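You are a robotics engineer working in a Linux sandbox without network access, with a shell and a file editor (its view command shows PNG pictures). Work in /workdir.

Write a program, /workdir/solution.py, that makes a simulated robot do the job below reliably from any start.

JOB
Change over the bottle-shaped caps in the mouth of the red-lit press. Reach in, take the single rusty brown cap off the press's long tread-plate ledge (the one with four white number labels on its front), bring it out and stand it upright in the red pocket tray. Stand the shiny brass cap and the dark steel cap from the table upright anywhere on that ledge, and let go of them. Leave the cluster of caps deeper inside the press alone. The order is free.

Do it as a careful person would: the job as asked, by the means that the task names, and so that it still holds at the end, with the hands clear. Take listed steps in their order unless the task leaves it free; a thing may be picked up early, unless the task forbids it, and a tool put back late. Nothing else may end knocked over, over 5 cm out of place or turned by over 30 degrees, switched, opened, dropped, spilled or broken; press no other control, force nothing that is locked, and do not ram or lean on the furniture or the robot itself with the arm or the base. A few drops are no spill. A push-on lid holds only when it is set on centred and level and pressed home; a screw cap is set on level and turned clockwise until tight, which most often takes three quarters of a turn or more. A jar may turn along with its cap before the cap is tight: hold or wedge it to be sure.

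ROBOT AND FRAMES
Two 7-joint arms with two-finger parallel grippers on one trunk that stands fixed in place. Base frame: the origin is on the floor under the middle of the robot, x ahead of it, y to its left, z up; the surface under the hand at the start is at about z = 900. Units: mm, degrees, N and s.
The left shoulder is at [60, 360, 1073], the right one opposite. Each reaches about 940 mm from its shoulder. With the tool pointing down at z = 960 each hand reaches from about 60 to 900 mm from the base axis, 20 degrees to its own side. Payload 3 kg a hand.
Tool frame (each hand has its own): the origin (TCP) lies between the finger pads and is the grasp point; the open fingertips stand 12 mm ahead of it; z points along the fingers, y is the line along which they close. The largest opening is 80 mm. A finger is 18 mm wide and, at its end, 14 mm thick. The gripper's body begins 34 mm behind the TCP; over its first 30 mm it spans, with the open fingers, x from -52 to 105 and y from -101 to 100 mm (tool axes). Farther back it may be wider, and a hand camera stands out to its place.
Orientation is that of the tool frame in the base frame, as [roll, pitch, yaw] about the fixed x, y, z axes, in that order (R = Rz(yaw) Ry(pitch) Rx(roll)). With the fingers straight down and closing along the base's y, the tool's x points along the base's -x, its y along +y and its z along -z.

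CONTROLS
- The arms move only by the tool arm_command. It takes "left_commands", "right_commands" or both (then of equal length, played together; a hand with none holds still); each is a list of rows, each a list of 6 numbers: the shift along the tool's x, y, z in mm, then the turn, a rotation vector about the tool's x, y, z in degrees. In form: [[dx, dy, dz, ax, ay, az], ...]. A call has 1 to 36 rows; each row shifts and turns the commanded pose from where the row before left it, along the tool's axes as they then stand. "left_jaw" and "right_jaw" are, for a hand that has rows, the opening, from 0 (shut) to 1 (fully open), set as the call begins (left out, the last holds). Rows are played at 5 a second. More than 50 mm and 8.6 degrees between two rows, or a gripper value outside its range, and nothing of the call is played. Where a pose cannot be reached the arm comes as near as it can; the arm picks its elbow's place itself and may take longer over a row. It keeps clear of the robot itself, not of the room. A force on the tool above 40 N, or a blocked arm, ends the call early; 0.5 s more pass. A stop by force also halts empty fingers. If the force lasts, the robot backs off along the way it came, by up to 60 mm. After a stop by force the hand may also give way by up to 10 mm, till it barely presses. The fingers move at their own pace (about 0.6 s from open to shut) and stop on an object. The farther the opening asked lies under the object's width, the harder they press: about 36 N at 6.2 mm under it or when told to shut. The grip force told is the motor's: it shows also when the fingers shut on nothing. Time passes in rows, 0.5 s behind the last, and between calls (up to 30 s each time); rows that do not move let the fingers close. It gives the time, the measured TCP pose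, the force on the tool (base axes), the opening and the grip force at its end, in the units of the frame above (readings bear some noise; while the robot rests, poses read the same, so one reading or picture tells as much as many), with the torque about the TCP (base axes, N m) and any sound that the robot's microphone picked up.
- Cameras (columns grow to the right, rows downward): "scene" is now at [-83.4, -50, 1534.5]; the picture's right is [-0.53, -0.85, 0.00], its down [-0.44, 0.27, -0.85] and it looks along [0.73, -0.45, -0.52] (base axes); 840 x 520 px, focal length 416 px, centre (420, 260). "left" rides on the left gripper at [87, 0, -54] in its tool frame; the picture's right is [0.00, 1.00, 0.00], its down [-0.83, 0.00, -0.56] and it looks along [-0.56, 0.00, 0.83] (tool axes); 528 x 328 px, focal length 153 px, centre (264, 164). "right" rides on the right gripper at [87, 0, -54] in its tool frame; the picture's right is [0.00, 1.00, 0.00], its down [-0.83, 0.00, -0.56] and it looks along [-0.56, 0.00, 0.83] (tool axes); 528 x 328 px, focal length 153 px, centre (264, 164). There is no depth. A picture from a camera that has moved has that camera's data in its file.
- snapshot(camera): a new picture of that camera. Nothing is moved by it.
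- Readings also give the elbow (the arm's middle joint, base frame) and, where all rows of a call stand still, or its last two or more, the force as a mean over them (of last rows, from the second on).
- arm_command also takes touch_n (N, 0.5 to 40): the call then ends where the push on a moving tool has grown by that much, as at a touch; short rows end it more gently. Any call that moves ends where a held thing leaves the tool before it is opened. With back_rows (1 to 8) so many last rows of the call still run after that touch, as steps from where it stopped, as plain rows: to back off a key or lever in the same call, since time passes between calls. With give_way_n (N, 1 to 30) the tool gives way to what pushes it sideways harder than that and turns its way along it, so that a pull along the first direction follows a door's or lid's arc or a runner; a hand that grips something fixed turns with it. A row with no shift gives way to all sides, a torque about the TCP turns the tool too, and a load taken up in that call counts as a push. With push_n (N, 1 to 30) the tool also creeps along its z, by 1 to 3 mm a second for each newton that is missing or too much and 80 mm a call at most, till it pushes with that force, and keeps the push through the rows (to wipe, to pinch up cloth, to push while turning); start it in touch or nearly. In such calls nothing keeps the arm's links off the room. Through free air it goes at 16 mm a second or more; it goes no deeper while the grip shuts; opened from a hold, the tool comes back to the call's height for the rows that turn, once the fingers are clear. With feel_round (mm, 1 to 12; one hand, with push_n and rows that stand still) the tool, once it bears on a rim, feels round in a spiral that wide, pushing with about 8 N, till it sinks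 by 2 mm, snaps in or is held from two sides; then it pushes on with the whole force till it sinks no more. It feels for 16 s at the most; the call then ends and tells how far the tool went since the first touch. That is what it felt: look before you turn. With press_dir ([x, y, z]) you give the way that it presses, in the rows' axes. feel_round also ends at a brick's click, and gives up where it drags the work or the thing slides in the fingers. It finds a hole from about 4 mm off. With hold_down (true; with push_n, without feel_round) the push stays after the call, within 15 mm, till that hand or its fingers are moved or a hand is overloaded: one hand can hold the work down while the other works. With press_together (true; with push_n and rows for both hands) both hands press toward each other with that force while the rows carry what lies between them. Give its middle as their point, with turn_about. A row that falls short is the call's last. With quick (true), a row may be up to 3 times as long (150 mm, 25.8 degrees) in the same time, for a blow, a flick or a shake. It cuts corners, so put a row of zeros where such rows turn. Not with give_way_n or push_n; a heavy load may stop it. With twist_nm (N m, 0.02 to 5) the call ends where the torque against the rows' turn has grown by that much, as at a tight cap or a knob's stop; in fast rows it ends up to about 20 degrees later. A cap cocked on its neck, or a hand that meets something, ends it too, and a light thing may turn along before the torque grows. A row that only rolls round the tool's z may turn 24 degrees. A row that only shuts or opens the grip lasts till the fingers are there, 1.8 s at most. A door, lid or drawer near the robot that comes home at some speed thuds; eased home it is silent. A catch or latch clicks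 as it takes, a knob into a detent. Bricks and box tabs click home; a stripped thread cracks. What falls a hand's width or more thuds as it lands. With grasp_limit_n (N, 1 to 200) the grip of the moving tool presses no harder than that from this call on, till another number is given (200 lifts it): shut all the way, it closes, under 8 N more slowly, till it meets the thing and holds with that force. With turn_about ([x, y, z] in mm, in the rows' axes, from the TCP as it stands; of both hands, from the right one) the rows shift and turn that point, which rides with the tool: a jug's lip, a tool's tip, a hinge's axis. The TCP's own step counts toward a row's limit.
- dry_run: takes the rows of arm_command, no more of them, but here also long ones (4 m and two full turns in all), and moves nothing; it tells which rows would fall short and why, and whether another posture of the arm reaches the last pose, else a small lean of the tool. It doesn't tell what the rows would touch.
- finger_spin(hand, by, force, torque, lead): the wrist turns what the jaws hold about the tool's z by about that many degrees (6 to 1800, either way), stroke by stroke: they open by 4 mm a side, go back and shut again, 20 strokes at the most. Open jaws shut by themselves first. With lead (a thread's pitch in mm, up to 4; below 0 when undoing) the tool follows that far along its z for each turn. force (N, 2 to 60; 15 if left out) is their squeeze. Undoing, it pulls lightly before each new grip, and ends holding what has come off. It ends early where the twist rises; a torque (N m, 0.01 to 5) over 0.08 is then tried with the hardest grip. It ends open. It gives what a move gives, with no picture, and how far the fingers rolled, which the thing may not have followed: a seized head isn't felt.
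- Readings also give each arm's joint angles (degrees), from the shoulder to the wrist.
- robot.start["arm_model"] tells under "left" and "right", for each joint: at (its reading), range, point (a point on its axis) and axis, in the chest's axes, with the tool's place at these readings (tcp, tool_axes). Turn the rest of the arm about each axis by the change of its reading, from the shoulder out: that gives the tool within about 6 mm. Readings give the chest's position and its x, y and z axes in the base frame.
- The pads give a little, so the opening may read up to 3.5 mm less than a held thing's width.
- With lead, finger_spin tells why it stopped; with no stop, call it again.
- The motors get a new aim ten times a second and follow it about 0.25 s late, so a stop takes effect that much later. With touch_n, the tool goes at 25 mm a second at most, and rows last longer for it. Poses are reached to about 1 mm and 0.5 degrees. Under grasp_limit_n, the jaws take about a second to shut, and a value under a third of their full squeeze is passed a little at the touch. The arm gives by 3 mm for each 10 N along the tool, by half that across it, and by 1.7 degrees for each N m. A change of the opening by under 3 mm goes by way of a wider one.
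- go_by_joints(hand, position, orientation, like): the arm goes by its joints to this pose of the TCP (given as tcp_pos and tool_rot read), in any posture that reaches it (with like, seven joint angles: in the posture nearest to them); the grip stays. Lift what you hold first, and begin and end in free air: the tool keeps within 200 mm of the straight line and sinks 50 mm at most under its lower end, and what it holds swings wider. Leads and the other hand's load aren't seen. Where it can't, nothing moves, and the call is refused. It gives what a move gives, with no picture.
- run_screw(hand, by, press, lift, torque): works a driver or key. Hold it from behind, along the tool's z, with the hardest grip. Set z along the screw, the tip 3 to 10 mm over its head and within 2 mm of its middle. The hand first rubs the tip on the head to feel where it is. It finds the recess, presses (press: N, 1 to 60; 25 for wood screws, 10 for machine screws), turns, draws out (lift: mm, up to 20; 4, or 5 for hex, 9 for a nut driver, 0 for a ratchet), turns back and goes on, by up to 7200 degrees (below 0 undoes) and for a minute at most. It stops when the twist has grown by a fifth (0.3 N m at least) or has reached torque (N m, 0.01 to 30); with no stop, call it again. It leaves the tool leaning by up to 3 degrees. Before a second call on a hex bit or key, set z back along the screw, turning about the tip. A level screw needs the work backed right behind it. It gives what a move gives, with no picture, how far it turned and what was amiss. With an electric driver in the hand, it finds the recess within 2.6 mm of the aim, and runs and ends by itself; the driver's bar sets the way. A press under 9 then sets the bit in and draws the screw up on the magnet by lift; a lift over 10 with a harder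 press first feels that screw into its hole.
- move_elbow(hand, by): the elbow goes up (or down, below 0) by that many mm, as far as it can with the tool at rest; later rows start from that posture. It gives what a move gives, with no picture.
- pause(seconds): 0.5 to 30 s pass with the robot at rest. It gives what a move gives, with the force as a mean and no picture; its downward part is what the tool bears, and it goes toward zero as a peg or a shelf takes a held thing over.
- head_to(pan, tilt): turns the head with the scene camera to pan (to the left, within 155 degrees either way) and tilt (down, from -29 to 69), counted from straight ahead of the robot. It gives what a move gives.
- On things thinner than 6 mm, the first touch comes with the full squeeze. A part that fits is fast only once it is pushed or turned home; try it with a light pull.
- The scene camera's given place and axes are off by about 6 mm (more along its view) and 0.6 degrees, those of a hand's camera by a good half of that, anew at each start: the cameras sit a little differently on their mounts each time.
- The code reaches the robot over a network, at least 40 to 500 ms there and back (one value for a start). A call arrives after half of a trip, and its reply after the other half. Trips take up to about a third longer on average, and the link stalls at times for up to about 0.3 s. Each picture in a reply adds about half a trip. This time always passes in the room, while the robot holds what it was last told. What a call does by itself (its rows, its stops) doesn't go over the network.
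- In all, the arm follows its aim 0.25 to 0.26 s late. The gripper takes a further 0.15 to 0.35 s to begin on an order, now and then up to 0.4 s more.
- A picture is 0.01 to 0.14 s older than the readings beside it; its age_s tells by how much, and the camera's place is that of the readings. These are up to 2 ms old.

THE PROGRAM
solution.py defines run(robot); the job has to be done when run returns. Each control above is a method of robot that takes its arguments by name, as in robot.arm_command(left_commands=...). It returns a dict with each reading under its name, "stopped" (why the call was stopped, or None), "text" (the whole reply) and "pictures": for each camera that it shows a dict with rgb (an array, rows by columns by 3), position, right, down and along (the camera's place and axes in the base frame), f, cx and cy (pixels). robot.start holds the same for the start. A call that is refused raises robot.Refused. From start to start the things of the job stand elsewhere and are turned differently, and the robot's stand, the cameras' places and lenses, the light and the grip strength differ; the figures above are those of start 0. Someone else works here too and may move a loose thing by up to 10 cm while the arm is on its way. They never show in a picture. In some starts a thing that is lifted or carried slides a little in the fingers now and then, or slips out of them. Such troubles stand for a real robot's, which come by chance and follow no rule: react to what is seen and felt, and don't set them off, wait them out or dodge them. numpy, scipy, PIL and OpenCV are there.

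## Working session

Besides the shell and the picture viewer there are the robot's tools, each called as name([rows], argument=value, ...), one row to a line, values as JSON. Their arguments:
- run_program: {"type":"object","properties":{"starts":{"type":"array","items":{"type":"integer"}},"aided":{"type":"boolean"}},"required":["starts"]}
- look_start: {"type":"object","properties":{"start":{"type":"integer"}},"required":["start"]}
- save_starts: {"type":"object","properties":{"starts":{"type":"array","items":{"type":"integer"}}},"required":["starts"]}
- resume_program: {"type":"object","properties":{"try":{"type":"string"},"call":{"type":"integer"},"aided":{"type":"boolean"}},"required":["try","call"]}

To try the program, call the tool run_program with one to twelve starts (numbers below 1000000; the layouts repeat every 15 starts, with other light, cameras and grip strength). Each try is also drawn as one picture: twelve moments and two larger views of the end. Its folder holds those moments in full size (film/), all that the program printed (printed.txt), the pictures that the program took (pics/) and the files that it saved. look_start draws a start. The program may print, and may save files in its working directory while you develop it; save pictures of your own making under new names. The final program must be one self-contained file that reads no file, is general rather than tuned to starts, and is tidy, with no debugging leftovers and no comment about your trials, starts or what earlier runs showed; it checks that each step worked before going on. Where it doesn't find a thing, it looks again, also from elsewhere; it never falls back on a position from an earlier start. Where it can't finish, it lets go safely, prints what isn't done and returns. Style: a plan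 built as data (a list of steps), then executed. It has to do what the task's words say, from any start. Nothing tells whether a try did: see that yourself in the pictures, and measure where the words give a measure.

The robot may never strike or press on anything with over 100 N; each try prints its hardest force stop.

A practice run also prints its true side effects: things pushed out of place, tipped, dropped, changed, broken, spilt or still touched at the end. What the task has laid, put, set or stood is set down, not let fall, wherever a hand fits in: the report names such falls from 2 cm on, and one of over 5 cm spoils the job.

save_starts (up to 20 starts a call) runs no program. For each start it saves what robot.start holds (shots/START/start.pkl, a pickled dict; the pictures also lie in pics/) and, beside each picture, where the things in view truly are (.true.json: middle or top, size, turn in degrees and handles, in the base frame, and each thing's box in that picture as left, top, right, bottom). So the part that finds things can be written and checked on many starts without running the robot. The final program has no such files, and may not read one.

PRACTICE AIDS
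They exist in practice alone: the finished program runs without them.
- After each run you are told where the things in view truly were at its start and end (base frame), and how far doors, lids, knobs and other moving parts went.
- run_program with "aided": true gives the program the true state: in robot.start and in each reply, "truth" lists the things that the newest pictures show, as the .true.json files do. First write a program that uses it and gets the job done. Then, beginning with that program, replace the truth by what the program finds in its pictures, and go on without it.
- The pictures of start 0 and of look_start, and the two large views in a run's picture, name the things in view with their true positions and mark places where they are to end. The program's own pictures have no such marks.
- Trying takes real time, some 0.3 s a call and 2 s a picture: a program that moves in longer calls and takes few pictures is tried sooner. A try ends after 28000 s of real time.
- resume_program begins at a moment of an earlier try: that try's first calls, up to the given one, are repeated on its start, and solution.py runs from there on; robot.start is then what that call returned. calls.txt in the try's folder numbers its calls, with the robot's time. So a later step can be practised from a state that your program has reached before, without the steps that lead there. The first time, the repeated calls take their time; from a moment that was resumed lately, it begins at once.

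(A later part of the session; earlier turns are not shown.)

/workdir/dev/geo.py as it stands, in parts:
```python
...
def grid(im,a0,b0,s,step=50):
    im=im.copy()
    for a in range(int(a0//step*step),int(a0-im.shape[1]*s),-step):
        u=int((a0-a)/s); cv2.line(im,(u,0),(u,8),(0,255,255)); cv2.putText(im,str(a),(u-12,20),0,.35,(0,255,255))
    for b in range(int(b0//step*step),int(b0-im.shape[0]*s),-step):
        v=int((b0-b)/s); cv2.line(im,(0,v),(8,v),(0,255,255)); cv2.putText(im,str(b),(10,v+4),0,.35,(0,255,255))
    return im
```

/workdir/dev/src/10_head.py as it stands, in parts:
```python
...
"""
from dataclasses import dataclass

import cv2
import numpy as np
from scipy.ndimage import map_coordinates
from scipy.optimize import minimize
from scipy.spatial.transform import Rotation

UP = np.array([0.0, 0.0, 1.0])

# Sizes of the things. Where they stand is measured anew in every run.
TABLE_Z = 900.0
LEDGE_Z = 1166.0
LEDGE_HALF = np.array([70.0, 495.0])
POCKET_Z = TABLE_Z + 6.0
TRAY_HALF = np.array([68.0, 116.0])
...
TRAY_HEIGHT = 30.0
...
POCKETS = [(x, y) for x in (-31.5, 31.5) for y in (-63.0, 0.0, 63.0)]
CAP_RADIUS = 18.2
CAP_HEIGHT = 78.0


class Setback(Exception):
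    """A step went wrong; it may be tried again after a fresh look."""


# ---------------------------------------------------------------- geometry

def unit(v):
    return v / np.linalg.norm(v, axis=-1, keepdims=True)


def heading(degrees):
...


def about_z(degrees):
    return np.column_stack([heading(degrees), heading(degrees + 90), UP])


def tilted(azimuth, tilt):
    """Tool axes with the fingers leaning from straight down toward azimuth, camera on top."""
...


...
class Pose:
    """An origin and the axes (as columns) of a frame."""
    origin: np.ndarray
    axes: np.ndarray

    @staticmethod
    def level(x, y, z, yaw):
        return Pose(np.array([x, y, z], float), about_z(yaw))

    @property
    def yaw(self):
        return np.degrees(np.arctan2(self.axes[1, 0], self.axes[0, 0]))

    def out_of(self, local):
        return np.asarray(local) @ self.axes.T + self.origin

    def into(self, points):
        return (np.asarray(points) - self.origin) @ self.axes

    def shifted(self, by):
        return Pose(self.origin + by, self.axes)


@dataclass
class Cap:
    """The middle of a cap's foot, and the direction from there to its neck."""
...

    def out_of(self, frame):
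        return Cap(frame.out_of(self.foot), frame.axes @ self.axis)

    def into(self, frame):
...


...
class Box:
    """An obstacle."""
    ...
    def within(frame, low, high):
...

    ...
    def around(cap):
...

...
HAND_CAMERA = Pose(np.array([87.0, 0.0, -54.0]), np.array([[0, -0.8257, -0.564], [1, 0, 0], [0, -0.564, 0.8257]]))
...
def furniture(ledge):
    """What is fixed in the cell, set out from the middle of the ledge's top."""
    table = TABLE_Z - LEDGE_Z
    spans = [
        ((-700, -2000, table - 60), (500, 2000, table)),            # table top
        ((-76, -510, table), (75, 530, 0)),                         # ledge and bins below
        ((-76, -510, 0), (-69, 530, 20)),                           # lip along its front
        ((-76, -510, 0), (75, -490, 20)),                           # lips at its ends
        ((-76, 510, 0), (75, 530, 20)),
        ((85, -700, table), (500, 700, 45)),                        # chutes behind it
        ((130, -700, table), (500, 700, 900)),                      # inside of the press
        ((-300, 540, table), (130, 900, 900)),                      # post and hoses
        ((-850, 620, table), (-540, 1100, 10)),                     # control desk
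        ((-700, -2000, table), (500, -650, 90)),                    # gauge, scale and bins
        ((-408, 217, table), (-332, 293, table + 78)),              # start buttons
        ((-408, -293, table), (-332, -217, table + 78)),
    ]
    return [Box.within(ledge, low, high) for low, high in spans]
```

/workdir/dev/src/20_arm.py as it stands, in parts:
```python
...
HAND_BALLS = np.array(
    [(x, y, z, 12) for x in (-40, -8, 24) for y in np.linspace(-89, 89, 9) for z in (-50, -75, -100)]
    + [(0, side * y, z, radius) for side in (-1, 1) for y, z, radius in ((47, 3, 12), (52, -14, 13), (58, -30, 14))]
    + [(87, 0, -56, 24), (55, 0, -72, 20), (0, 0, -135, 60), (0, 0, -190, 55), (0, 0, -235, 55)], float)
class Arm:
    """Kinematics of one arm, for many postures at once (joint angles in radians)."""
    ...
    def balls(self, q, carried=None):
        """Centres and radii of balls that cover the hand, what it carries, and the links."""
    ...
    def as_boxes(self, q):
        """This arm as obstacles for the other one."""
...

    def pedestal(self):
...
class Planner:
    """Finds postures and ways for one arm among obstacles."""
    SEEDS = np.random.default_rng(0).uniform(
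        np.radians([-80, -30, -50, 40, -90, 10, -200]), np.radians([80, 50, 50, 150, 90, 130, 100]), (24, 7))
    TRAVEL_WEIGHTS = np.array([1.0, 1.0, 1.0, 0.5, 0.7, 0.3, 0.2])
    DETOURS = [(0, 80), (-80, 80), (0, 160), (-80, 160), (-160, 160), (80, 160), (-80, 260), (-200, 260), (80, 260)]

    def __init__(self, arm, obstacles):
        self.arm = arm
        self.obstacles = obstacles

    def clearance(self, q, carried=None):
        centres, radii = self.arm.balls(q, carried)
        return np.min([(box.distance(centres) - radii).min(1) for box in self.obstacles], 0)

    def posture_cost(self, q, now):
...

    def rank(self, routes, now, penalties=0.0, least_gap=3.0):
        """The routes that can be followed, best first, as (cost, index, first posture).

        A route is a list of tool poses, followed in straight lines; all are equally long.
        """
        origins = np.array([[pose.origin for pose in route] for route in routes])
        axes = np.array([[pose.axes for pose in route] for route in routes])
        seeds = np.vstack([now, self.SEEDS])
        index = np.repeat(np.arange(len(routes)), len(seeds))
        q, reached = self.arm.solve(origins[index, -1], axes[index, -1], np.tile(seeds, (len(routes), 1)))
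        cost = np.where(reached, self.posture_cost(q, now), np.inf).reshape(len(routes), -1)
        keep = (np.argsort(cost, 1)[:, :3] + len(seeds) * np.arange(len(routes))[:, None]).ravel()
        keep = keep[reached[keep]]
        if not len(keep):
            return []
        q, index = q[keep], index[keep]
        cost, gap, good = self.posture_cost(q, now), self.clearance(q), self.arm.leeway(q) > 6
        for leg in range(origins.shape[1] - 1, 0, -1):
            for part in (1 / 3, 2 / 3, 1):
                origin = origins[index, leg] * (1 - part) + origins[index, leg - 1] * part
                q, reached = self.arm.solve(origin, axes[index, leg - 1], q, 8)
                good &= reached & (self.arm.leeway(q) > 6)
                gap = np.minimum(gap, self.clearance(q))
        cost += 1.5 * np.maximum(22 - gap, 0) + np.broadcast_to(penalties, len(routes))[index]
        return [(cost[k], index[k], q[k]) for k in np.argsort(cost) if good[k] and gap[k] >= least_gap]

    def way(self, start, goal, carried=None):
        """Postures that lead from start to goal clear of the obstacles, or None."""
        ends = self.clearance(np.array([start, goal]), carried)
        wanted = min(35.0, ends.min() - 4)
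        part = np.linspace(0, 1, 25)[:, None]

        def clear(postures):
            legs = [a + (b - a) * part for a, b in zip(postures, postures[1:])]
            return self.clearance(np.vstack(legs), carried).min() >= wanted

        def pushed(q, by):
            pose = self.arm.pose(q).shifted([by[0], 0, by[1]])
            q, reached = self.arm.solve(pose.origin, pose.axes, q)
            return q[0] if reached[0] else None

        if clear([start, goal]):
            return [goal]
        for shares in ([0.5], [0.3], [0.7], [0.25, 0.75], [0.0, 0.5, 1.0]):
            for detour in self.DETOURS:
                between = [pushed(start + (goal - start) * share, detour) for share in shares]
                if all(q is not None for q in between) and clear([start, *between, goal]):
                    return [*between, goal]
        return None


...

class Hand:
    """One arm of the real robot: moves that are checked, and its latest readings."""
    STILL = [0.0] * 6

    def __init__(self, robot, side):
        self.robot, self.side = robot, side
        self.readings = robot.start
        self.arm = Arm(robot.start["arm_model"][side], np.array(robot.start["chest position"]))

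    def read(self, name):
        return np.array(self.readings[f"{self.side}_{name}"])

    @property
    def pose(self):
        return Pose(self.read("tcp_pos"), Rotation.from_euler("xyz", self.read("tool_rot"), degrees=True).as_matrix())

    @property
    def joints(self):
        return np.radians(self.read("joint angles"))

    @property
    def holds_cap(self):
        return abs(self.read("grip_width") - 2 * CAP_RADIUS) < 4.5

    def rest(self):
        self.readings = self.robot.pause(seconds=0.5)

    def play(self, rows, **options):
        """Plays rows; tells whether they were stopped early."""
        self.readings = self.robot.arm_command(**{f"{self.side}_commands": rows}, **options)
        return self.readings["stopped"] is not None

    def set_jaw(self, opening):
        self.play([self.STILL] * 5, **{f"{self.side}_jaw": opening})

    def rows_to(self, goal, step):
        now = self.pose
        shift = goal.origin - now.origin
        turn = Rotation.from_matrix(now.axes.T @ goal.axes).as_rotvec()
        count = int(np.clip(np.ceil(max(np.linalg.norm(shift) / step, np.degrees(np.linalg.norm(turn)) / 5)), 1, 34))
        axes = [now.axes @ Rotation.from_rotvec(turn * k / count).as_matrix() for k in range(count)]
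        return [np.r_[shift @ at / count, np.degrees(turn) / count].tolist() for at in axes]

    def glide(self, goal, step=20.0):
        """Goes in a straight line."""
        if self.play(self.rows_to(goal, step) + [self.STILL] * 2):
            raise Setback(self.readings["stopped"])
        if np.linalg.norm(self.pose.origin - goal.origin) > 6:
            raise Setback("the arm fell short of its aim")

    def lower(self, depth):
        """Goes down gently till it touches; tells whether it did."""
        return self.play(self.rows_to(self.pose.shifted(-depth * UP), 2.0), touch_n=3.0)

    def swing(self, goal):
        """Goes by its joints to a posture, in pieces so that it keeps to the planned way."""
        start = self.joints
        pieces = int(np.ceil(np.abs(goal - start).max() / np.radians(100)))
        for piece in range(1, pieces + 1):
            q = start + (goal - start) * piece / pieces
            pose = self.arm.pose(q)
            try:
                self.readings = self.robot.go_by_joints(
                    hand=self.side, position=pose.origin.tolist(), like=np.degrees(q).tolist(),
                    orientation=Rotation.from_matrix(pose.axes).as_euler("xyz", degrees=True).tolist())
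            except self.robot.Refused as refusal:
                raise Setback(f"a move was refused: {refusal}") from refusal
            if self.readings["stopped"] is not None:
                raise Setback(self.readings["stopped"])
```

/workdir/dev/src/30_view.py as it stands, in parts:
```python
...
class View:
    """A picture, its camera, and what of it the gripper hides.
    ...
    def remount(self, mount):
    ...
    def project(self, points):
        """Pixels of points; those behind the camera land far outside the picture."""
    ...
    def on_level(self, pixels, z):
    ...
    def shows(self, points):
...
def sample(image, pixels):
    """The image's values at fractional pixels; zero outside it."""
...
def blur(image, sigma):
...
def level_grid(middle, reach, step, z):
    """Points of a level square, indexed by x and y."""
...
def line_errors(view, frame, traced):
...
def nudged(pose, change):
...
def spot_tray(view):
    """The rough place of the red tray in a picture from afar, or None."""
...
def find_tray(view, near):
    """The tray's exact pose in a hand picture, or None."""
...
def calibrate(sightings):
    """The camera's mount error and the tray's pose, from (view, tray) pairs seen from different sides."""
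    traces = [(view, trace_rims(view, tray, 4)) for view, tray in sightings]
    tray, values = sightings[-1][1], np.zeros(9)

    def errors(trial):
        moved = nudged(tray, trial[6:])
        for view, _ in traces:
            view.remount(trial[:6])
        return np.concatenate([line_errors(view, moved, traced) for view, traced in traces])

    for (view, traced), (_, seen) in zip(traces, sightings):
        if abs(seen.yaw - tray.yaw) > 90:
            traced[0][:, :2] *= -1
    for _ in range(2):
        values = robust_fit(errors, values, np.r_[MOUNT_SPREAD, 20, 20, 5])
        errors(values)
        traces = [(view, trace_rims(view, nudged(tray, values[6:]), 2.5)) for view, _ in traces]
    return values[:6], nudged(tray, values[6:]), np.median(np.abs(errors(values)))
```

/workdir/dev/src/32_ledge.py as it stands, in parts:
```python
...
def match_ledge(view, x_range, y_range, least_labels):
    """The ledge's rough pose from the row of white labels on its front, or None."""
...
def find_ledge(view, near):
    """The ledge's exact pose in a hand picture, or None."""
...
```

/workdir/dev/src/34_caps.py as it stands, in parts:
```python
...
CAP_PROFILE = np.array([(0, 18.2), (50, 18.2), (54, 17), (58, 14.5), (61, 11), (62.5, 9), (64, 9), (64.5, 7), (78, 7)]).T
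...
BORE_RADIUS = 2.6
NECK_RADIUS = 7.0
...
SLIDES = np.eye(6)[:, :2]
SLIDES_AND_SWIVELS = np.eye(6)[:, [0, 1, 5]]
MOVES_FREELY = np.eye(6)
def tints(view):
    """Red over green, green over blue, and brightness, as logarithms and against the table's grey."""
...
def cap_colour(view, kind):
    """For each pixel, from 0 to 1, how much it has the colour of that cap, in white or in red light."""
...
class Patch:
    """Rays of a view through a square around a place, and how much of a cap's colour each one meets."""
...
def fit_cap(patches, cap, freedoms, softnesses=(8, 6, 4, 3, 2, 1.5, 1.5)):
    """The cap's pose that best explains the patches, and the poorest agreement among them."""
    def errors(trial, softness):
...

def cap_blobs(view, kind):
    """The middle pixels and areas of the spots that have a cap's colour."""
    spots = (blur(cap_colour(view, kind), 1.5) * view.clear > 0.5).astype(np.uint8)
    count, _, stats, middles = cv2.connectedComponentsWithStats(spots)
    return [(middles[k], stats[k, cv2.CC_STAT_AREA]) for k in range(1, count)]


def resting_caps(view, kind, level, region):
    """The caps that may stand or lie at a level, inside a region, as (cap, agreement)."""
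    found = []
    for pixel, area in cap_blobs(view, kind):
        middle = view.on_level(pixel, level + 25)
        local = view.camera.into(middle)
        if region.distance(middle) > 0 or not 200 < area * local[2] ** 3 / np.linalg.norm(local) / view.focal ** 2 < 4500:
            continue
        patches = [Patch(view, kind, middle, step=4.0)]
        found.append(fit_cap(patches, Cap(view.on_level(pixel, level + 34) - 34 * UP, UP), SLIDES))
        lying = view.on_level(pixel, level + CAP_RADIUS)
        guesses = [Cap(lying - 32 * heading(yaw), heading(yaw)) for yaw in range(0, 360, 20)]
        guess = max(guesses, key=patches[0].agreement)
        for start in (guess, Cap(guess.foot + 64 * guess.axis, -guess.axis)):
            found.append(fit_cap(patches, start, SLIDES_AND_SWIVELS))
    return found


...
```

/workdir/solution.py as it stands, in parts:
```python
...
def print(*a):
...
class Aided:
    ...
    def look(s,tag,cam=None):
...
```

View /tmp/a.png

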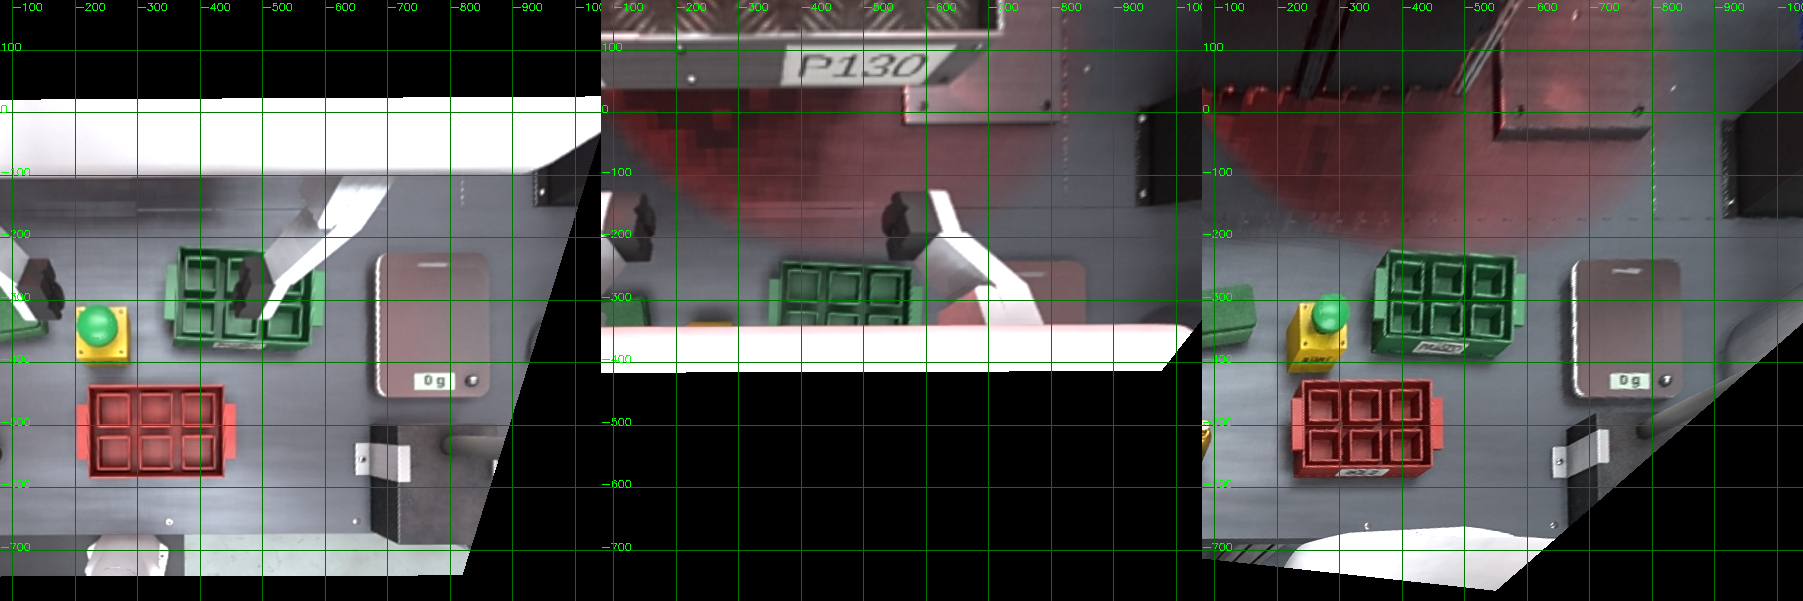

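```bash
cd /workdir/dev; python - <<'E'
s=open('src/10_head.py').read()
a=s.index("    spans = ["); b=s.index("    return [Box.within(ledge")
s=s[:a]+'''    spans = [
        ((-700, -2000, table - 60), (500, 2000, table)),            # table top
        ((-76, -510, -56), (75, 530, 0)),                           # ledge
        ((-76, -510, 0), (-69, 530, 20)),                           # lip along its front
        ((-76, -510, 0), (75, -495, 20)),                           # lips at its ends
        ((-76, 510, 0), (75, 530, 20)),
        ((45, -540, table), (500, 700, -50)),                       # bins below it
        ((85, -700, table), (500, 700, 45)),                        # chutes behind it
        ((130, -700, table), (500, 700, 900)),                      # inside of the press
        ((-300, 540, table), (130, 900, 900)),                      # post and hoses
        ((-850, 620, table), (-540, 1100, 10)),                     # control desk
        ((-720, -850, table), (-495, -650, 90)),                    # height gauge
        ((-465, -840, table), (-230, -660, table + 28)),            # scale
        ((-25, -810, table), (130, -555, table + 25)),              # foot plate of the press
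        ((-700, -2000, table), (500, -890, 90)),                    # pan and stands
    ]
    return [Box.within(ledge, low, high) for low, high in spans] + start_buttons(ledge)


def start_buttons(ledge):
    table = TABLE_Z - LEDGE_Z
    return [Box.within(ledge, (-408, y - 38, table), (-332, y + 38, table + 78)) for y in (-255, 255)]


def table_space(ledge):
    """Where loose things may be on the table."""
    return Box.within(ledge, (-700, -890, TABLE_Z - LEDGE_Z), (50, 620, TABLE_Z - LEDGE_Z + 85))


def ledge_space(ledge):
    """Where loose things may be on the ledge."""
    return Box.within(ledge, (-80, -505, 0), (85, 525, 85))


'''
s=s.replace("LEDGE_HALF = np.array([70.0, 495.0])","LEDGE_HALF = np.array([60.0, 480.0])")
s=s.replace("from scipy.ndimage import map_coordinates\nfrom scipy.optimize import minimize\n","from scipy.ndimage import distance_transform_edt, map_coordinates\n")
s=s.replace("from dataclasses import dataclass\n","from dataclasses import dataclass\nfrom itertools import product\nfrom typing import Callable\n")
s=s.replace('''    @property
    def upright(self):''','''    @property
    def top(self):
        return self.foot + self.axis * CAP_HEIGHT

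    @property
    def upright(self):''')
s=s.replace('''    def out_of(self, frame):
        return Cap(''','''    def shifted(self, by):
        return Cap(self.foot + by, self.axis)

    def out_of(self, frame):
        return Cap(''')
s=s.replace('''def about_z(degrees):''','''def azimuth_of(vector):
    return np.degrees(np.arctan2(vector[1], vector[0]))


def about_z(degrees):''').replace("return np.degrees(np.arctan2(self.axes[1, 0], self.axes[0, 0]))","return azimuth_of(self.axes[:, 0])")
s=s.replace('''UP = np.array([0.0, 0.0, 1.0])
''','''UP = np.array([0.0, 0.0, 1.0])
LEVEL = np.array([1.0, 1.0, 0.0])
''')
open('src/10_head.py','w').write(s)

s=open('src/20_arm.py').read()
s=s.replace('''    def clearance(self, q, carried=None):
        centres, radii = self.arm.balls(q, carried)
        return np.min([(box.distance(centres) - radii).min(1) for box in self.obstacles], 0)
''','''    def gaps(self, q, carried=None):
        """The gap to each obstacle (rows) in each posture (columns)."""
        centres, radii = self.arm.balls(q, carried)
        return np.array([(obstacle.distance(centres) - radii).min(1) for obstacle in self.obstacles])

    def hand_gap(self, pose):
        centres = pose.out_of(HAND_BALLS[:, :3])
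        return min((obstacle.distance(centres) - HAND_BALLS[:, 3]).min() for obstacle in self.obstacles)
''')
s=s.replace("self.clearance(q), self.arm","self.gaps(q).min(0), self.arm").replace("np.minimum(gap, self.clearance(q))","np.minimum(gap, self.gaps(q).min(0))")
s=s.replace('''        ends = self.clearance(np.array([start, goal]), carried)
        wanted = min(35.0, ends.min() - 4)
''','''        ends = self.gaps(np.array([start, goal]), carried).min(1)
        wanted = np.min([np.full_like(ends, 35.0), 0.7 * ends, ends - 4], 0)
''').replace("return self.clearance(np.vstack(legs), carried).min() >= wanted","return (self.gaps(np.vstack(legs), carried).min(1) >= wanted).all()")
s=s.replace("def rank(self, routes, now, penalties=0.0, least_gap=3.0):","def rank(self, routes, penalties, now):").replace("gap[k] >= least_gap","gap[k] >= self.LEAST_GAP").replace("np.broadcast_to(penalties, len(routes))[index]","np.array(penalties)[index]")
s=s.replace("    TRAVEL_WEIGHTS =","    LEAST_GAP = 3.0\n    TRAVEL_WEIGHTS =")
a=s.index("class Hand:")
s=s[:a]+'''class Hand:
    """One arm of the real robot: moves that are checked, and its latest readings."""
    STILL = [0.0] * 6

    def __init__(self, robot, side):
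        self.robot, self.side = robot, side
        self.readings = robot.start
        self.arm = Arm(robot.start["arm_model"][side], np.array(robot.start["chest position"]))
        self.shut = False

    def read(self, name):
        return np.array(self.readings[f"{self.side}_{name}"])

    @property
    def pose(self):
        return Pose(self.read("tcp_pos"), Rotation.from_euler("xyz", self.read("tool_rot"), degrees=True).as_matrix())

    @property
    def joints(self):
        return np.radians(self.read("joint angles"))

    @property
    def holding(self):
        return self.shut and self.read("grip_width") > 8

    def take(self, readings):
        """Keeps new readings; tells whether the call was stopped."""
        self.readings = readings
        if self.shut and not self.holding:
            raise Setback("the fingers are empty")
        return readings["stopped"] is not None

    def rest(self, seconds=0.5):
        self.take(self.robot.pause(seconds=seconds))

    def play(self, rows, **options):
        return self.take(self.robot.arm_command(**{f"{self.side}_commands": rows}, **options))

    def set_jaw(self, shut):
        self.shut = shut
        self.play([self.STILL] * 5, **{f"{self.side}_jaw": 0.0 if shut else 1.0})

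    def rows_to(self, goal, step):
        now = self.pose
        shift = goal.origin - now.origin
        turn = Rotation.from_matrix(now.axes.T @ goal.axes).as_rotvec()
        count = int(np.clip(np.ceil(max(np.linalg.norm(shift) / step, np.degrees(np.linalg.norm(turn)) / 5)), 1, 34))
        axes = [now.axes @ Rotation.from_rotvec(turn * k / count).as_matrix() for k in range(count)]
        return [np.r_[shift @ at / count, np.degrees(turn) / count].tolist() for at in axes]

    def glide(self, goal, step=20.0):
        """Goes in a straight line."""
        if self.play(self.rows_to(goal, step) + [self.STILL] * 2):
            raise Setback(self.readings["stopped"])
        if np.linalg.norm(self.pose.origin - goal.origin) > 6:
            raise Setback("the arm fell short of its aim")

    def creep(self, goal, step=2.0):
        """Goes gently in a straight line till it touches; tells whether it did."""
        return self.play(self.rows_to(goal, step), touch_n=3.0)

    def swing(self, goal):
        """Goes by its joints to a posture, in pieces so that it keeps to the planned way; False if refused."""
        start = self.joints
        pieces = int(np.ceil(np.abs(goal - start).max() / np.radians(100)))
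        for piece in range(1, pieces + 1):
            q = start + (goal - start) * piece / pieces
            pose = self.arm.pose(q)
            angles = Rotation.from_matrix(pose.axes).as_euler("xyz", degrees=True)
            try:
                readings = self.robot.go_by_joints(hand=self.side, position=pose.origin.tolist(),
                                                   orientation=angles.tolist(), like=np.degrees(q).tolist())
            except self.robot.Refused:
                return False
            if self.take(readings):
                raise Setback(readings["stopped"])
        return True


'''
open('src/20_arm.py','w').write(s)

s=open('src/30_view.py').read()
s=s.replace('''    """The camera's mount error and the tray's pose, from (view, tray) pairs seen from different sides."""
    traces''','''    """From (view, tray) pairs seen from different sides: the camera's mount error, the tray, and the misfit in pixels."""
    for view, _ in sightings:
        view.remount(np.zeros(6))
    traces''')
s=s.replace('''    return values[:6], nudged(tray, values[6:]), np.median(np.abs(errors(values)))
''','''    tray = nudged(tray, values[6:])
    return values[:6], tray, max(np.median(np.abs(line_errors(view, tray, traced))) for view, traced in traces)


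def table_grey(view, near):
    """The colour in which a camera shows the bare table."""
    points = level_grid(near, 200, 8, TABLE_Z)
    colours = sample(view.rgb, view.project(points[view.shows(points)]))
    return np.median(colours[np.ptp(np.log(colours + 4), axis=1) < 0.27], 0)
''')
open('src/30_view.py','w').write(s)

s=open('src/34_caps.py').read()
a=s.index("def resting_caps")
s=s[:a]+'''def resting_caps(view, kind, level, space):
    """The caps that may stand or lie at a level, inside a space, as (cap, agreement)."""
    found, colour = [], cap_colour(view, kind)
    for pixel, area in blobs(colour * view.clear):
        middle = view.on_level(pixel, level + 25)
        local = view.camera.into(middle)
        size = area * local[2] ** 3 / np.linalg.norm(local) / view.focal ** 2
        if space.distance(middle) > 0 or not 200 < size < 4500:
            continue
        patches = [Patch(view, kind, middle, step=4.0)]
        found.append(fit_cap(patches, Cap(view.on_level(pixel, level + 34) - 34 * UP, UP), SLIDES))
        lying = view.on_level(pixel, level + CAP_RADIUS)
        guess = max((Cap(lying - 32 * heading(yaw), heading(yaw)) for yaw in range(0, 360, 20)), key=patches[0].agreement)
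        found += [fit_cap(patches, start, SLIDES_AND_SWIVELS) for start in (guess, Cap(guess.top, -guess.axis))]
    return found


def cap_from_views(views, kind, near):
    """The pose, however it leans, of a cap that was seen from several sides, and the agreement."""
    patches = [Patch(view, kind, near.middle) for view in views]
    axes = [near.axis, -near.axis, UP] + [unit(heading(yaw) + 0.3 * UP) for yaw in range(0, 360, 90)]
    starts = [Cap(near.middle - axis * CAP_HEIGHT / 2, axis) for axis in axes]
    best, _ = max((fit_cap(patches, start, MOVES_FREELY) for start in starts), key=lambda fit: fit[1])
    return fit_cap([Patch(view, kind, best.middle, step=2.0) for view in views], best, MOVES_FREELY, (3, 2, 1.5, 1.5))


def find_top(view, cap, sideways, lengthways=0.0):
    """The middle of a cap's top face, seen from close above, by the rims of its bore and neck; or None.

    It is looked for within so many mm of where cap has it, across and along the line of sight.
    """
    bright = np.log(blur(view.rgb.mean(-1), 0.5) + 8)
    top = cap.top
    sight = unit(top - view.camera.origin)
    across = unit(np.cross(cap.axis, view.camera.axes[:, 1]))
    face = np.array([across, np.cross(cap.axis, across)])
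    spokes = np.array([heading(angle)[:2] for angle in range(0, 360, 15)]) @ face

    def step_at(tops, radius):
        inner, outer = (sample(bright, view.project(tops[:, None] + spokes * (radius + d))) for d in (-0.45, 0.45))
        return np.tanh((outer - inner) / 0.25)

    for reach, depth, step in ((sideways, lengthways, 0.5), (0.6, 0.0, 0.1)):
        flat = level_grid((0, 0), reach, step, 0)[..., :2].reshape(-1, 2) @ face
        tops = np.vstack([top + flat + sight * d for d in np.arange(0, depth + 1, 5.0)])
        bore, rim = step_at(tops, BORE_RADIUS).mean(1), np.abs(step_at(tops, NECK_RADIUS)).mean(1)
        best = np.argmax(bore + rim)
        top = tops[best]
    if bore[best] < 0.6 or rim[best] < 0.4:
        return None
    sight = top - view.camera.origin
    return top - sight * ((top - cap.top) @ cap.axis) / (sight @ cap.axis)


def held_cap(view, kind, tool, before):
    """Where a cap sits in the fingers, given where it sat before (both in the tool frame); or None."""
    cap = before.out_of(tool)
    top = find_top(view, cap, 4)
    if top is not None and abs((top - cap.top) @ np.cross(tool.axes[:, 1], cap.axis)) < 1.8:
        return cap.shifted(top - cap.top).into(tool)
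    top = find_top(view, cap, 16, 20)
    if top is None:
        return None
    patch = Patch(view, kind, cap.foot + 50 * cap.axis, 40, 1.5)
    sight = unit(top - view.camera.origin)
    axes = Rotation.from_rotvec(np.outer(np.arange(-39, 40, 3), tool.axes[:, 1]), degrees=True).apply(cap.axis)
    slid = [Cap(top + sight * depth - axis * CAP_HEIGHT, axis) for depth in range(-4, 29, 2) for axis in axes]
    return max(slid, key=patch.agreement).into(tool)


class Clutter:
    """The green things on the table (a sponge, another tray), mapped as an obstacle."""
    REACH, STEP = 900.0, 6.0

    def __init__(self, middle):
        self.grid = level_grid(middle, self.REACH, self.STEP, TABLE_Z + 20)
        self.taken = np.zeros(self.grid.shape[:2], np.uint8)
        self.nearest = np.full(self.taken.shape, self.REACH)

    def update(self, view):
        red, yellow, bright = tints(view)
        green = sample(np.float32((red < -0.2) & (yellow > 0.12) & (bright < 0.25)), view.project(self.grid)) > 0.5
        steep = unit(view.camera.origin - self.grid)[..., 2] > 0.55
        seen = view.shows(self.grid) & steep
        self.taken[seen] = cv2.morphologyEx(np.uint8(green), cv2.MORPH_OPEN, np.ones((3, 3)))[seen]
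        if self.taken.any():
            self.nearest = distance_transform_edt(1 - self.taken) * self.STEP

    def distance(self, points):
        cells = np.clip((points - self.grid[0, 0])[..., :2] / self.STEP, 0, len(self.grid) - 1)
        beside, above = sample(self.nearest, cells[..., ::-1]), points[..., 2] - TABLE_Z - TRAY_HEIGHT
        return np.where(beside > 0, np.hypot(beside, np.maximum(above, 0)), above)


'''
a=s.index("def cap_blobs"); b=s.index("def resting_caps")
s=s[:a]+'''def blobs(colour):
    """The middle pixels and areas of the spots of a colour."""
    count, _, stats, middles = cv2.connectedComponentsWithStats(np.uint8(blur(colour, 1.5) > 0.5))
    return [(middles[k], stats[k, cv2.CC_STAT_AREA]) for k in range(1, count)]


'''+s[b:]
open('src/34_caps.py','w').write(s)
E
cat > src/38_routes.py <<'E'
# ------------------------------------------------------------------ routes
# Each function offers routes to choose from, as (list of tool poses, penalty).

GRIP_HEIGHT = 45.0
WORKING_TILTS = (45, 50, 55, 60)
LIFT = 42.0


def backed(pose):
    """Drawn back along the fingers: clear of a cap, and with the camera above it."""
    return pose.shifted(-100 * pose.axes[:, 2] + 10 * UP)


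def raised(pose):
    """Drawn back, and so high that a held cap passes over standing ones."""
    return backed(pose).shifted(30 * UP)


def viewing(target, azimuth, dip, distance):
    """The tool pose from which the camera looks at a target, and sees it above the fingers."""
    axes = tilted(azimuth, 112 - dip)
    eye = target - distance * (np.cos(np.radians(dip)) * heading(azimuth) - np.sin(np.radians(dip)) * UP)
    return Pose(eye - axes @ HAND_CAMERA.origin, axes)


def view_routes(target, azimuth, dip, distance, spread=40):
    return [([viewing(target, azimuth + turn, dip - flatter, distance)], 0.4 * abs(turn) + 0.8 * flatter)
            for turn in np.linspace(-spread, spread, 9) for flatter in (0, 10, 20)]


def standing_tilt(held):
    """The tilt of the tool at which a held cap is upright."""
    return np.degrees(np.arctan2(held.axis[0], -held.axis[2]))


def regrips_needed(held):
    """0 if a cap so held can go to its place; 1 if it has to be stood on the table first; 2 if laid there."""
    room_below = ((HAND_BALLS[:, :3] - held.foot) @ held.axis - HAND_BALLS[:, 3]).min()
    if abs(held.axis[1]) > 0.1 or room_below < 8:
        return 2
    return 0 if 35 < standing_tilt(held) < 64 and room_below > 23 else 1


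def clears_palm(held):
    heights, radii = CAP_PROFILE
    return (held.foot[2] + heights * held.axis[2] - radii * np.hypot(*held.axis[:2])).min() > -31


def grasp_routes(cap):
    """Ways to pick a cap up: hover, grasp, lift, draw back."""
    if cap.upright:
        grasps = [(Pose(cap.foot + GRIP_HEIGHT * cap.axis, tilted(azimuth, tilt)), 0.5 * abs(tilt - 47))
                  for azimuth, tilt in product(range(0, 360, 10), WORKING_TILTS)]
    else:
        grasps = []
        skews = (0, -15, 15, -25, 25, -35, 35, -45, 45)
        for way, skew, tilt, height, above in product((0, 180), skews, range(-24, 61, 4), (46, 35, 24), (3, 7)):
            axes = tilted(azimuth_of(cap.axis) + way + skew, tilt)
            grasp = Pose(cap.foot + (28 if skew else height) * cap.axis + above * UP, axes)
            held = cap.into(grasp)
            if clears_palm(held) and (not skew or (height, tilt % 8) == (24, 4)):
                grasps.append((grasp, 40 * regrips_needed(held) + abs(skew) + above))
    return [([backed(grasp), grasp, grasp.shifted(LIFT * UP), raised(grasp)], penalty) for grasp, penalty in grasps]


def setting_routes(held, tilt, feet, azimuths):
    """Ways to bring a held cap's foot to one of some (place, penalty): draw near, hover, set down."""
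    routes = []
    for (foot, penalty), azimuth in product(feet, azimuths):
        axes = tilted(azimuth, tilt)
        pose = Pose(foot - axes @ held.foot, axes)
        routes.append(([raised(pose), pose.shifted(LIFT * UP), pose], penalty))
    return routes


E
cat > src/40_job.py <<'E'
# ---------------------------------------------------------------- the cell

KINDS = ("rusty", "brass", "steel")


class Cell:
    """Where things were last seen."""
    UPRIGHT_BONUS = 0.07

    def __init__(self, tray, ledge):
        self.tray, self.ledge = tray, ledge
        self.caps = {}
        self.clutter = Clutter(tray.origin)

    def obstacles(self, but):
        tray = Box.within(self.tray, (*-TRAY_HALF, 0), (*TRAY_HALF, TRAY_HEIGHT))
        caps = [Box.around(cap) for kind, cap in self.caps.items() if kind != but]
        return furniture(self.ledge) + [tray, self.clutter] + caps

    def best_cap(self, view, kind, least, near=None):
        """The likeliest pose of a cap in a view, if it agrees well enough with the picture; else None."""
        found = resting_caps(view, kind, TABLE_Z, table_space(self.ledge))
        if view.camera.origin[2] > LEDGE_Z + CAP_HEIGHT:
            found += resting_caps(view, kind, LEDGE_Z, ledge_space(self.ledge))
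        others = [Box.around(cap) for other, cap in self.caps.items() if other != kind]
        found = [(agreement + self.UPRIGHT_BONUS * cap.upright, cap) for cap, agreement in found
                 if agreement > least and view.shows([cap.middle])[0]
                 and all(box.distance(cap.middle) > 8 for box in start_buttons(self.ledge) + others)
                 and (near is None or np.linalg.norm(cap.middle - near) < 150)]
        return max(found, key=lambda pair: pair[0], default=(0, None))[1]

    def notice(self, view, but=None):
        """Takes note of the green things, and of caps that are new or have been moved."""
        self.clutter.update(view)
        for kind in KINDS:
            cap = None if kind == but else self.best_cap(view, kind, 0.76)
            if cap is not None and (kind not in self.caps or np.linalg.norm(cap.middle - self.caps[kind].middle) > 45):
                self.caps[kind] = cap

    def pockets(self):
        return self.tray.out_of([(x, y, POCKET_Z - TABLE_Z) for x, y in POCKETS])

    def in_place(self, kind):
        cap = self.caps[kind]
        if kind == "rusty":
            offsets = self.pockets() - cap.foot
            return cap.upright and np.hypot(*offsets[:, :2].T).min() < 12 and abs(offsets[0, 2]) < 12
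        return cap.upright and (np.abs(self.ledge.into(cap.foot)) < [*LEDGE_HALF - 8, 12]).all()

    def ledge_spots(self, but):
        """Places on the ledge with room for the hand, as (place, penalty)."""
        spots = self.ledge.out_of([(-15, y, 0) for y in range(-400, 401, 40)])
        others = [cap.middle for kind, cap in self.caps.items() if kind != but]
        return [(spot, 0.0) for spot in spots if all(np.linalg.norm(spot - other) > 140 for other in others)]

    def table_spots(self, but, near):
        """The best few places on the table with room around them, as (place, penalty)."""
        spots = self.ledge.out_of(list(product(range(-580, -200, 40), range(-560, 400, 40), [TABLE_Z - LEDGE_Z])))
        room = np.min([obstacle.distance(spots + 15 * UP) for obstacle in self.obstacles(but)[1:]], 0)
        penalties = 0.5 * np.maximum(130 - room, 0) + 0.02 * np.linalg.norm(spots - near, axis=1)
        return [(spots[k], penalties[k]) for k in np.argsort(penalties)[:14] if room[k] > 60]

    def lookouts(self):
        """Views (target, azimuth, dip, distance) that together show the ledge and the table."""
        table = TABLE_Z - LEDGE_Z
        return ([(self.ledge.out_of([-20, y, 0]), 0, 60, 280) for y in (-330, -50, 230)]
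                + [(self.ledge.out_of([-500, y, table]), 180, 88, 330) for y in (-480, -200, 80, 330)]
                + [(self.ledge.out_of([-250, y, table]), 0, 70, 380) for y in (-550, -250, 50, 300)])


# ----------------------------------------------------------------- the job

class Job:
    """The robot at work. Each public method is a step of the plan and raises Setback if it fails."""
    HEAD_AIMS = [(0, 30), (-30, 30), (30, 30), (-15, 45), (15, 45), (-55, 35), (55, 35)]
    TRAY_VIEWS = [(180, 88, 330), (110, 85, 210), (250, 85, 210), (180, 65, 190)]
    POCKET_TRIES = (0.0, 2.5, -2.5, 5.0, -5.0)

    def __init__(self, robot):
        self.robot = robot
        self.hands = [Hand(robot, side) for side in ("left", "right")]
        self.hand = self.idle = self.cell = None
        self.lens = {}
        self.kind = self.held = None
        self.doubt = False

    # ---- moving and looking

    def _planner(self, but, extra=()):
        robot = self.idle.arm.as_boxes(self.idle.joints) + [hand.arm.pedestal() for hand in self.hands]
        return Planner(self.hand.arm, self.cell.obstacles(but) + robot + list(extra))

    def _go(self, offers):
        """Goes to the beginning of the best of some (route, penalty), and returns that route."""
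        planner = self._planner(self.kind)
        offers = sorted(offers, key=lambda offer: offer[1])
        offers = [offer for offer in offers if min(map(planner.hand_gap, offer[0])) >= planner.LEAST_GAP][:200]
        ranking = planner.rank(*zip(*offers), self.hand.joints) if offers else []
        spaces = [table_space(self.cell.ledge), ledge_space(self.cell.ledge)]
        traveller = self._planner(self.kind if self.held else None, spaces)
        for _, index, posture in ranking[:12]:
            way = traveller.way(self.hand.joints, posture, self.held)
            if way and all(self.hand.swing(q) for q in way):
                return offers[index][0]
        raise Unreachable("the arm finds no way there")

    def _look(self):
        self.hand.rest()
        picture = self.robot.snapshot(camera=self.hand.side)["pictures"][self.hand.side]
        return View(picture, self.hand.read("grip_width"), **self.lens)

    def _look_from(self, offers):
        self._go(offers)
        view = self._look()
        if self.lens:
            self.cell.notice(view, but=self.kind)
        return view

    def _head_views(self):
        for pan, tilt in self.HEAD_AIMS:
            self.robot.head_to(pan=pan, tilt=tilt)
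            yield View(self.robot.snapshot(camera="scene")["pictures"]["scene"])

    def _see_tray(self, view):
        tray = find_tray(view, self.cell.tray)
        if tray is None:
            raise Setback("the tray is not where it was")
        self.cell.tray = tray

    # ---- steps that get to know the cell

    def find_places(self):
        for hand in self.hands:
            park = PARKING * np.sign(hand.arm.shoulder) * [0, 1, 0] + PARKING * [1, 0, 1]
            hand.glide(Pose(park, hand.pose.axes), 40)
        tray = ledge = None
        for view in chain([View(self.robot.start["pictures"]["scene"])], self._head_views()):
            tray = tray or spot_tray(view)
            ledge = ledge or match_ledge(view, (650, 1150), (-900, 1100), len(LABELS))
            if tray and ledge:
                self.hand, self.idle = sorted(self.hands, key=lambda h: np.linalg.norm(h.arm.shoulder - tray.origin))
                self.cell = Cell(tray, ledge)
                return
        raise Setback("the tray or the ledge is not to be seen")

    def calibrate_camera(self):
        sightings = []
        for aim in self.TRAY_VIEWS * 3:
            view = self._look_from(view_routes(self.cell.tray.origin, *aim))
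            tray = find_tray(view, self.cell.tray)
            if tray is None:
                continue
            self.cell.tray = tray
            sightings = sightings[1 - len(self.TRAY_VIEWS):] + [(view, tray)]
            if len(sightings) < len(self.TRAY_VIEWS):
                continue
            mount, tray, misfit = calibrate(sightings)
            if misfit < 0.3:
                widest = max((view for view, _ in sightings), key=lambda view: view.camera.origin[2])
                widest.grey = table_grey(widest, tray.origin)
                self.lens = {"mount": mount, "grey": widest.grey}
                self.cell.tray = tray
                self.cell.notice(widest)
                return
        raise Setback("the views of the tray do not agree")

    def measure_ledge(self):
        shoulder = self.cell.ledge.into(self.hand.arm.shoulder)[1]
        for offset in (0, 150, -150):
            target = self.cell.ledge.out_of([-20, np.clip(shoulder + offset, -270, 270), 0])
            ledge = find_ledge(self._look_from(view_routes(target, 0, 50, 330, 20)), self.cell.ledge)
            if ledge is not None:
                self.cell.ledge = ledge
                return
        raise Setback("the labels of the ledge are not to be seen")

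    # ---- finding a cap

    def _inspect(self, near):
        """A cap's pose from two close views, or None if it is not there."""
        def sight(offer):
            return unit(offer[0][0].out_of(HAND_CAMERA.origin) - near.middle)

        first = self._look_from(view_routes(near.middle, 0, 85, 210, 160))
        near = self.cell.best_cap(first, self.kind, 0.5, near.middle)
        if near is None:
            return None
        offers = [([viewing(near.middle, azimuth, dip, 210)], 0.0) for azimuth in range(0, 360, 20) for dip in (60, 45, 30)]
        second = self._look_from([offer for offer in offers
                                  if 0.5 < sight(offer) @ unit(first.camera.origin - near.middle) < 0.82])
        cap, agreement = cap_from_views([first, second], self.kind, near)
        if agreement < 0.62:
            return None
        return settled(cap)

    def _search(self, near):
        """Looks over the table and the ledge, beginning near a place."""
        for aim in sorted(self.cell.lookouts(), key=lambda aim: np.linalg.norm(aim[0] - near)):
            with suppress(Unreachable):
                rough = self.cell.best_cap(self._look_from(view_routes(*aim)), self.kind, 0.62)
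                cap = rough and self._inspect(rough)
                if cap:
                    return cap
        raise Setback("it is nowhere to be seen")

    def _locate(self):
        """Makes sure that the pose of the cap is known well enough to plan a grasp."""
        cap = self.cell.caps.get(self.kind)
        if cap is None or self.doubt or not cap.upright:
            near = self.hand.pose.origin if cap is None else cap.middle
            self.cell.caps.pop(self.kind, None)
            self.cell.caps[self.kind] = (cap and self._inspect(cap)) or self._search(near)
        self.doubt = False

    def _still_there(self, view, cap):
        """A cap as it is seen now, if it is about where and how it was; else the new sighting is noted."""
        if cap.upright:
            seen = self.cell.best_cap(view, self.kind, 0.55, cap.middle)
        else:
            seen, agreement = fit_cap([Patch(view, self.kind, cap.middle)], cap, SLIDES_AND_SWIVELS)
            seen = seen if agreement > 0.6 else None
        if seen is not None:
            self.cell.caps[self.kind] = seen
            if seen.axis @ cap.axis > 0.95 and np.linalg.norm((seen.foot - cap.foot) * LEVEL) < 15:
                return cap.shifted((seen.foot - cap.foot) * LEVEL)
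        raise Setback("the cap is not where it was")

    # ---- handling a cap

    def _pick(self):
        cap = self.cell.caps[self.kind]
        hover, grasp, lifted, clear = self._go(grasp_routes(cap))
        view = self._look()
        self.cell.notice(view, but=self.kind)
        held = cap.into(grasp)
        seen = self._still_there(view, cap)
        grasp = grasp.shifted(seen.foot - cap.foot)
        try:
            if cap.upright:
                self.hand.glide(grasp, 15)
                top = find_top(self._look(), seen, 10)
                if top is None:
                    raise Setback("the cap does not stand between the fingers")
                seen = seen.shifted(top - seen.top)
                self.hand.glide(grasp.shifted(seen.foot - grasp.out_of(held.foot)), 5)
            else:
                self.hand.glide(grasp.shifted(-30 * grasp.axes[:, 2]), 15)
                self.hand.creep(grasp, 3.0)
            self.hand.set_jaw(shut=True)
        except Setback:
            self.hand.set_jaw(shut=False)
            self.hand.glide(hover)
            raise
        self.held = seen.into(self.hand.pose)
        self.hand.glide(self.hand.pose.shifted(LIFT * UP), 15)
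        self.hand.glide(clear)
        self._check_hold()

    def _check_hold(self):
        """Looks at how the cap sits in the fingers, and returns that view."""
        view = self._look()
        if regrips_needed(self.held) < 2:
            self.held = held_cap(view, self.kind, self.hand.pose, self.held) or self.held
        return view

    def _hover(self, offers):
        """Carries the cap to just above where it is to be set down; returns the pose for that."""
        near, above, pose = self._go(offers)
        before = self.held
        view = self._check_hold()
        self.cell.notice(view, but=self.kind)
        if self.kind == "rusty" and regrips_needed(before) == 0:
            was = self.cell.tray.origin
            self._see_tray(view)
            if np.linalg.norm(self.cell.tray.origin - was) > 8:
                raise Setback("the tray has been moved")
        if self.held.axis @ before.axis < 0.997 or np.linalg.norm(self.held.foot - before.foot) > 8:
            raise Setback("the cap slid in the fingers")
        self.hand.glide(above)
        return pose

    def _touch_down(self, level):
        """Lowers the cap till it touches; tells whether that was at a level."""
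        def height():
            cap = self.held.out_of(self.hand.pose)
            return min(cap.foot[2], cap.top[2]) - CAP_RADIUS * np.hypot(*cap.axis[:2]) - level

        touched = self.hand.creep(self.hand.pose.shifted(-(height() + 16) * UP))
        return touched and abs(height()) < 10

    def _release(self):
        """Lets go, draws back and looks at how the cap was left."""
        cap = settled(self.held.out_of(self.hand.pose))
        self.cell.caps[self.kind], self.held = cap, None
        self.hand.set_jaw(shut=False)
        self.hand.glide(backed(self.hand.pose))
        self._still_there(self._look(), cap)

    def _put_in_tray(self):
        pockets = [(pocket, 0.0) for pocket in self.cell.pockets()]
        pose = self._hover(setting_routes(self.held, standing_tilt(self.held), pockets, range(0, 360, 15)))
        above = self.hand.pose
        for offset in self.POCKET_TRIES:
            self._see_tray(self._check_hold())
            foot = self.held.out_of(self.hand.pose).foot
            shift = min((self.cell.pockets() - foot) * LEVEL, key=np.linalg.norm)
            above = self.hand.pose.shifted(shift + offset * unit(pose.axes[:, 2] * LEVEL))
            self.hand.glide(above, 5)
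            if self._touch_down(POCKET_Z):
                self._see_tray(self._look())
                self.cell.caps[self.kind] = self.held.out_of(self.hand.pose)
                if self.cell.in_place(self.kind):
                    return self._release()
            self.hand.glide(above, 10)
        raise Setback("the cap does not go into a pocket")

    def _put_on_level(self, level, offers):
        self._hover(offers)
        above = self.hand.pose
        if not self._touch_down(level):
            self.hand.glide(above, 10)
            raise Setback("the cap did not come to rest where it should")
        self._release()

    def _put_on_ledge(self):
        spots = self.cell.ledge_spots(self.kind)
        self._put_on_level(LEDGE_Z, setting_routes(self.held, standing_tilt(self.held), spots, range(-40, 41, 10)))

    def _put_on_table(self):
        """Stands the cap on the table, or else lays it there, to be gripped anew."""
        spots = self.cell.table_spots(self.kind, self.hand.pose.origin)
        tilt, azimuths = standing_tilt(self.held), range(0, 360, 30)
        if regrips_needed(self.held) == 2:
            tilt = tilt % 180 - 90
            spots = [(spot + CAP_RADIUS * UP, penalty) for spot, penalty in spots]
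        self._put_on_level(TABLE_Z, setting_routes(self.held, tilt, spots, azimuths))

    def _put(self):
        if regrips_needed(self.held) == 0:
            with suppress(Unreachable):
                return self._put_in_tray() if self.kind == "rusty" else self._put_on_ledge()
        self._put_on_table()

    # ---- steps that do the work

    def move_cap(self, kind):
        self.kind = kind
        for _ in range(4):
            if self.held is None:
                self._locate()
                if self.cell.in_place(kind):
                    return
                self._pick()
            self._put()
        raise Setback("it takes too many grips")

    def check_cap(self, kind):
        self.kind = kind
        cap = self.cell.caps.get(kind)
        if cap is not None and self.held is None and not self.doubt:
            view = self._look_from(view_routes(cap.middle, 0 if cap.foot[2] > LEDGE_Z - 50 else 180, 75, 200))
            if kind == "rusty":
                self._see_tray(view)
            self._still_there(view, cap)
        self.move_cap(kind)

    def clear_hand(self):
        self.kind = None
        self._go(view_routes(self.cell.ledge.out_of([-450, -200, -200]), 180, 88, 330))

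    def recover(self):
        """Gets ready to try a step again."""
        if self.hand is not None and self.held is not None and not self.hand.holding:
            self.held = None
            self.cell.caps.pop(self.kind, None)
            self.hand.set_jaw(shut=False)
            self.hand.rest(2.0)
        self.doubt = self.held is None

    def let_go(self):
        """Sets down what the hand still holds."""
        if self.held is not None:
            with suppress(Setback):
                self._put_on_table()
        if self.held is not None:
            with suppress(Setback):
                while not self.hand.creep(self.hand.pose.shifted(-100 * UP), 4.0) and self.hand.pose.origin[2] > TABLE_Z:
                    pass
                self._release()


def settled(cap):
    """A cap that is nearly upright stands; its foot is then on the table, in a pocket or on the ledge."""
    if not cap.upright:
        return cap
    foot = cap.middle - UP * CAP_HEIGHT / 2
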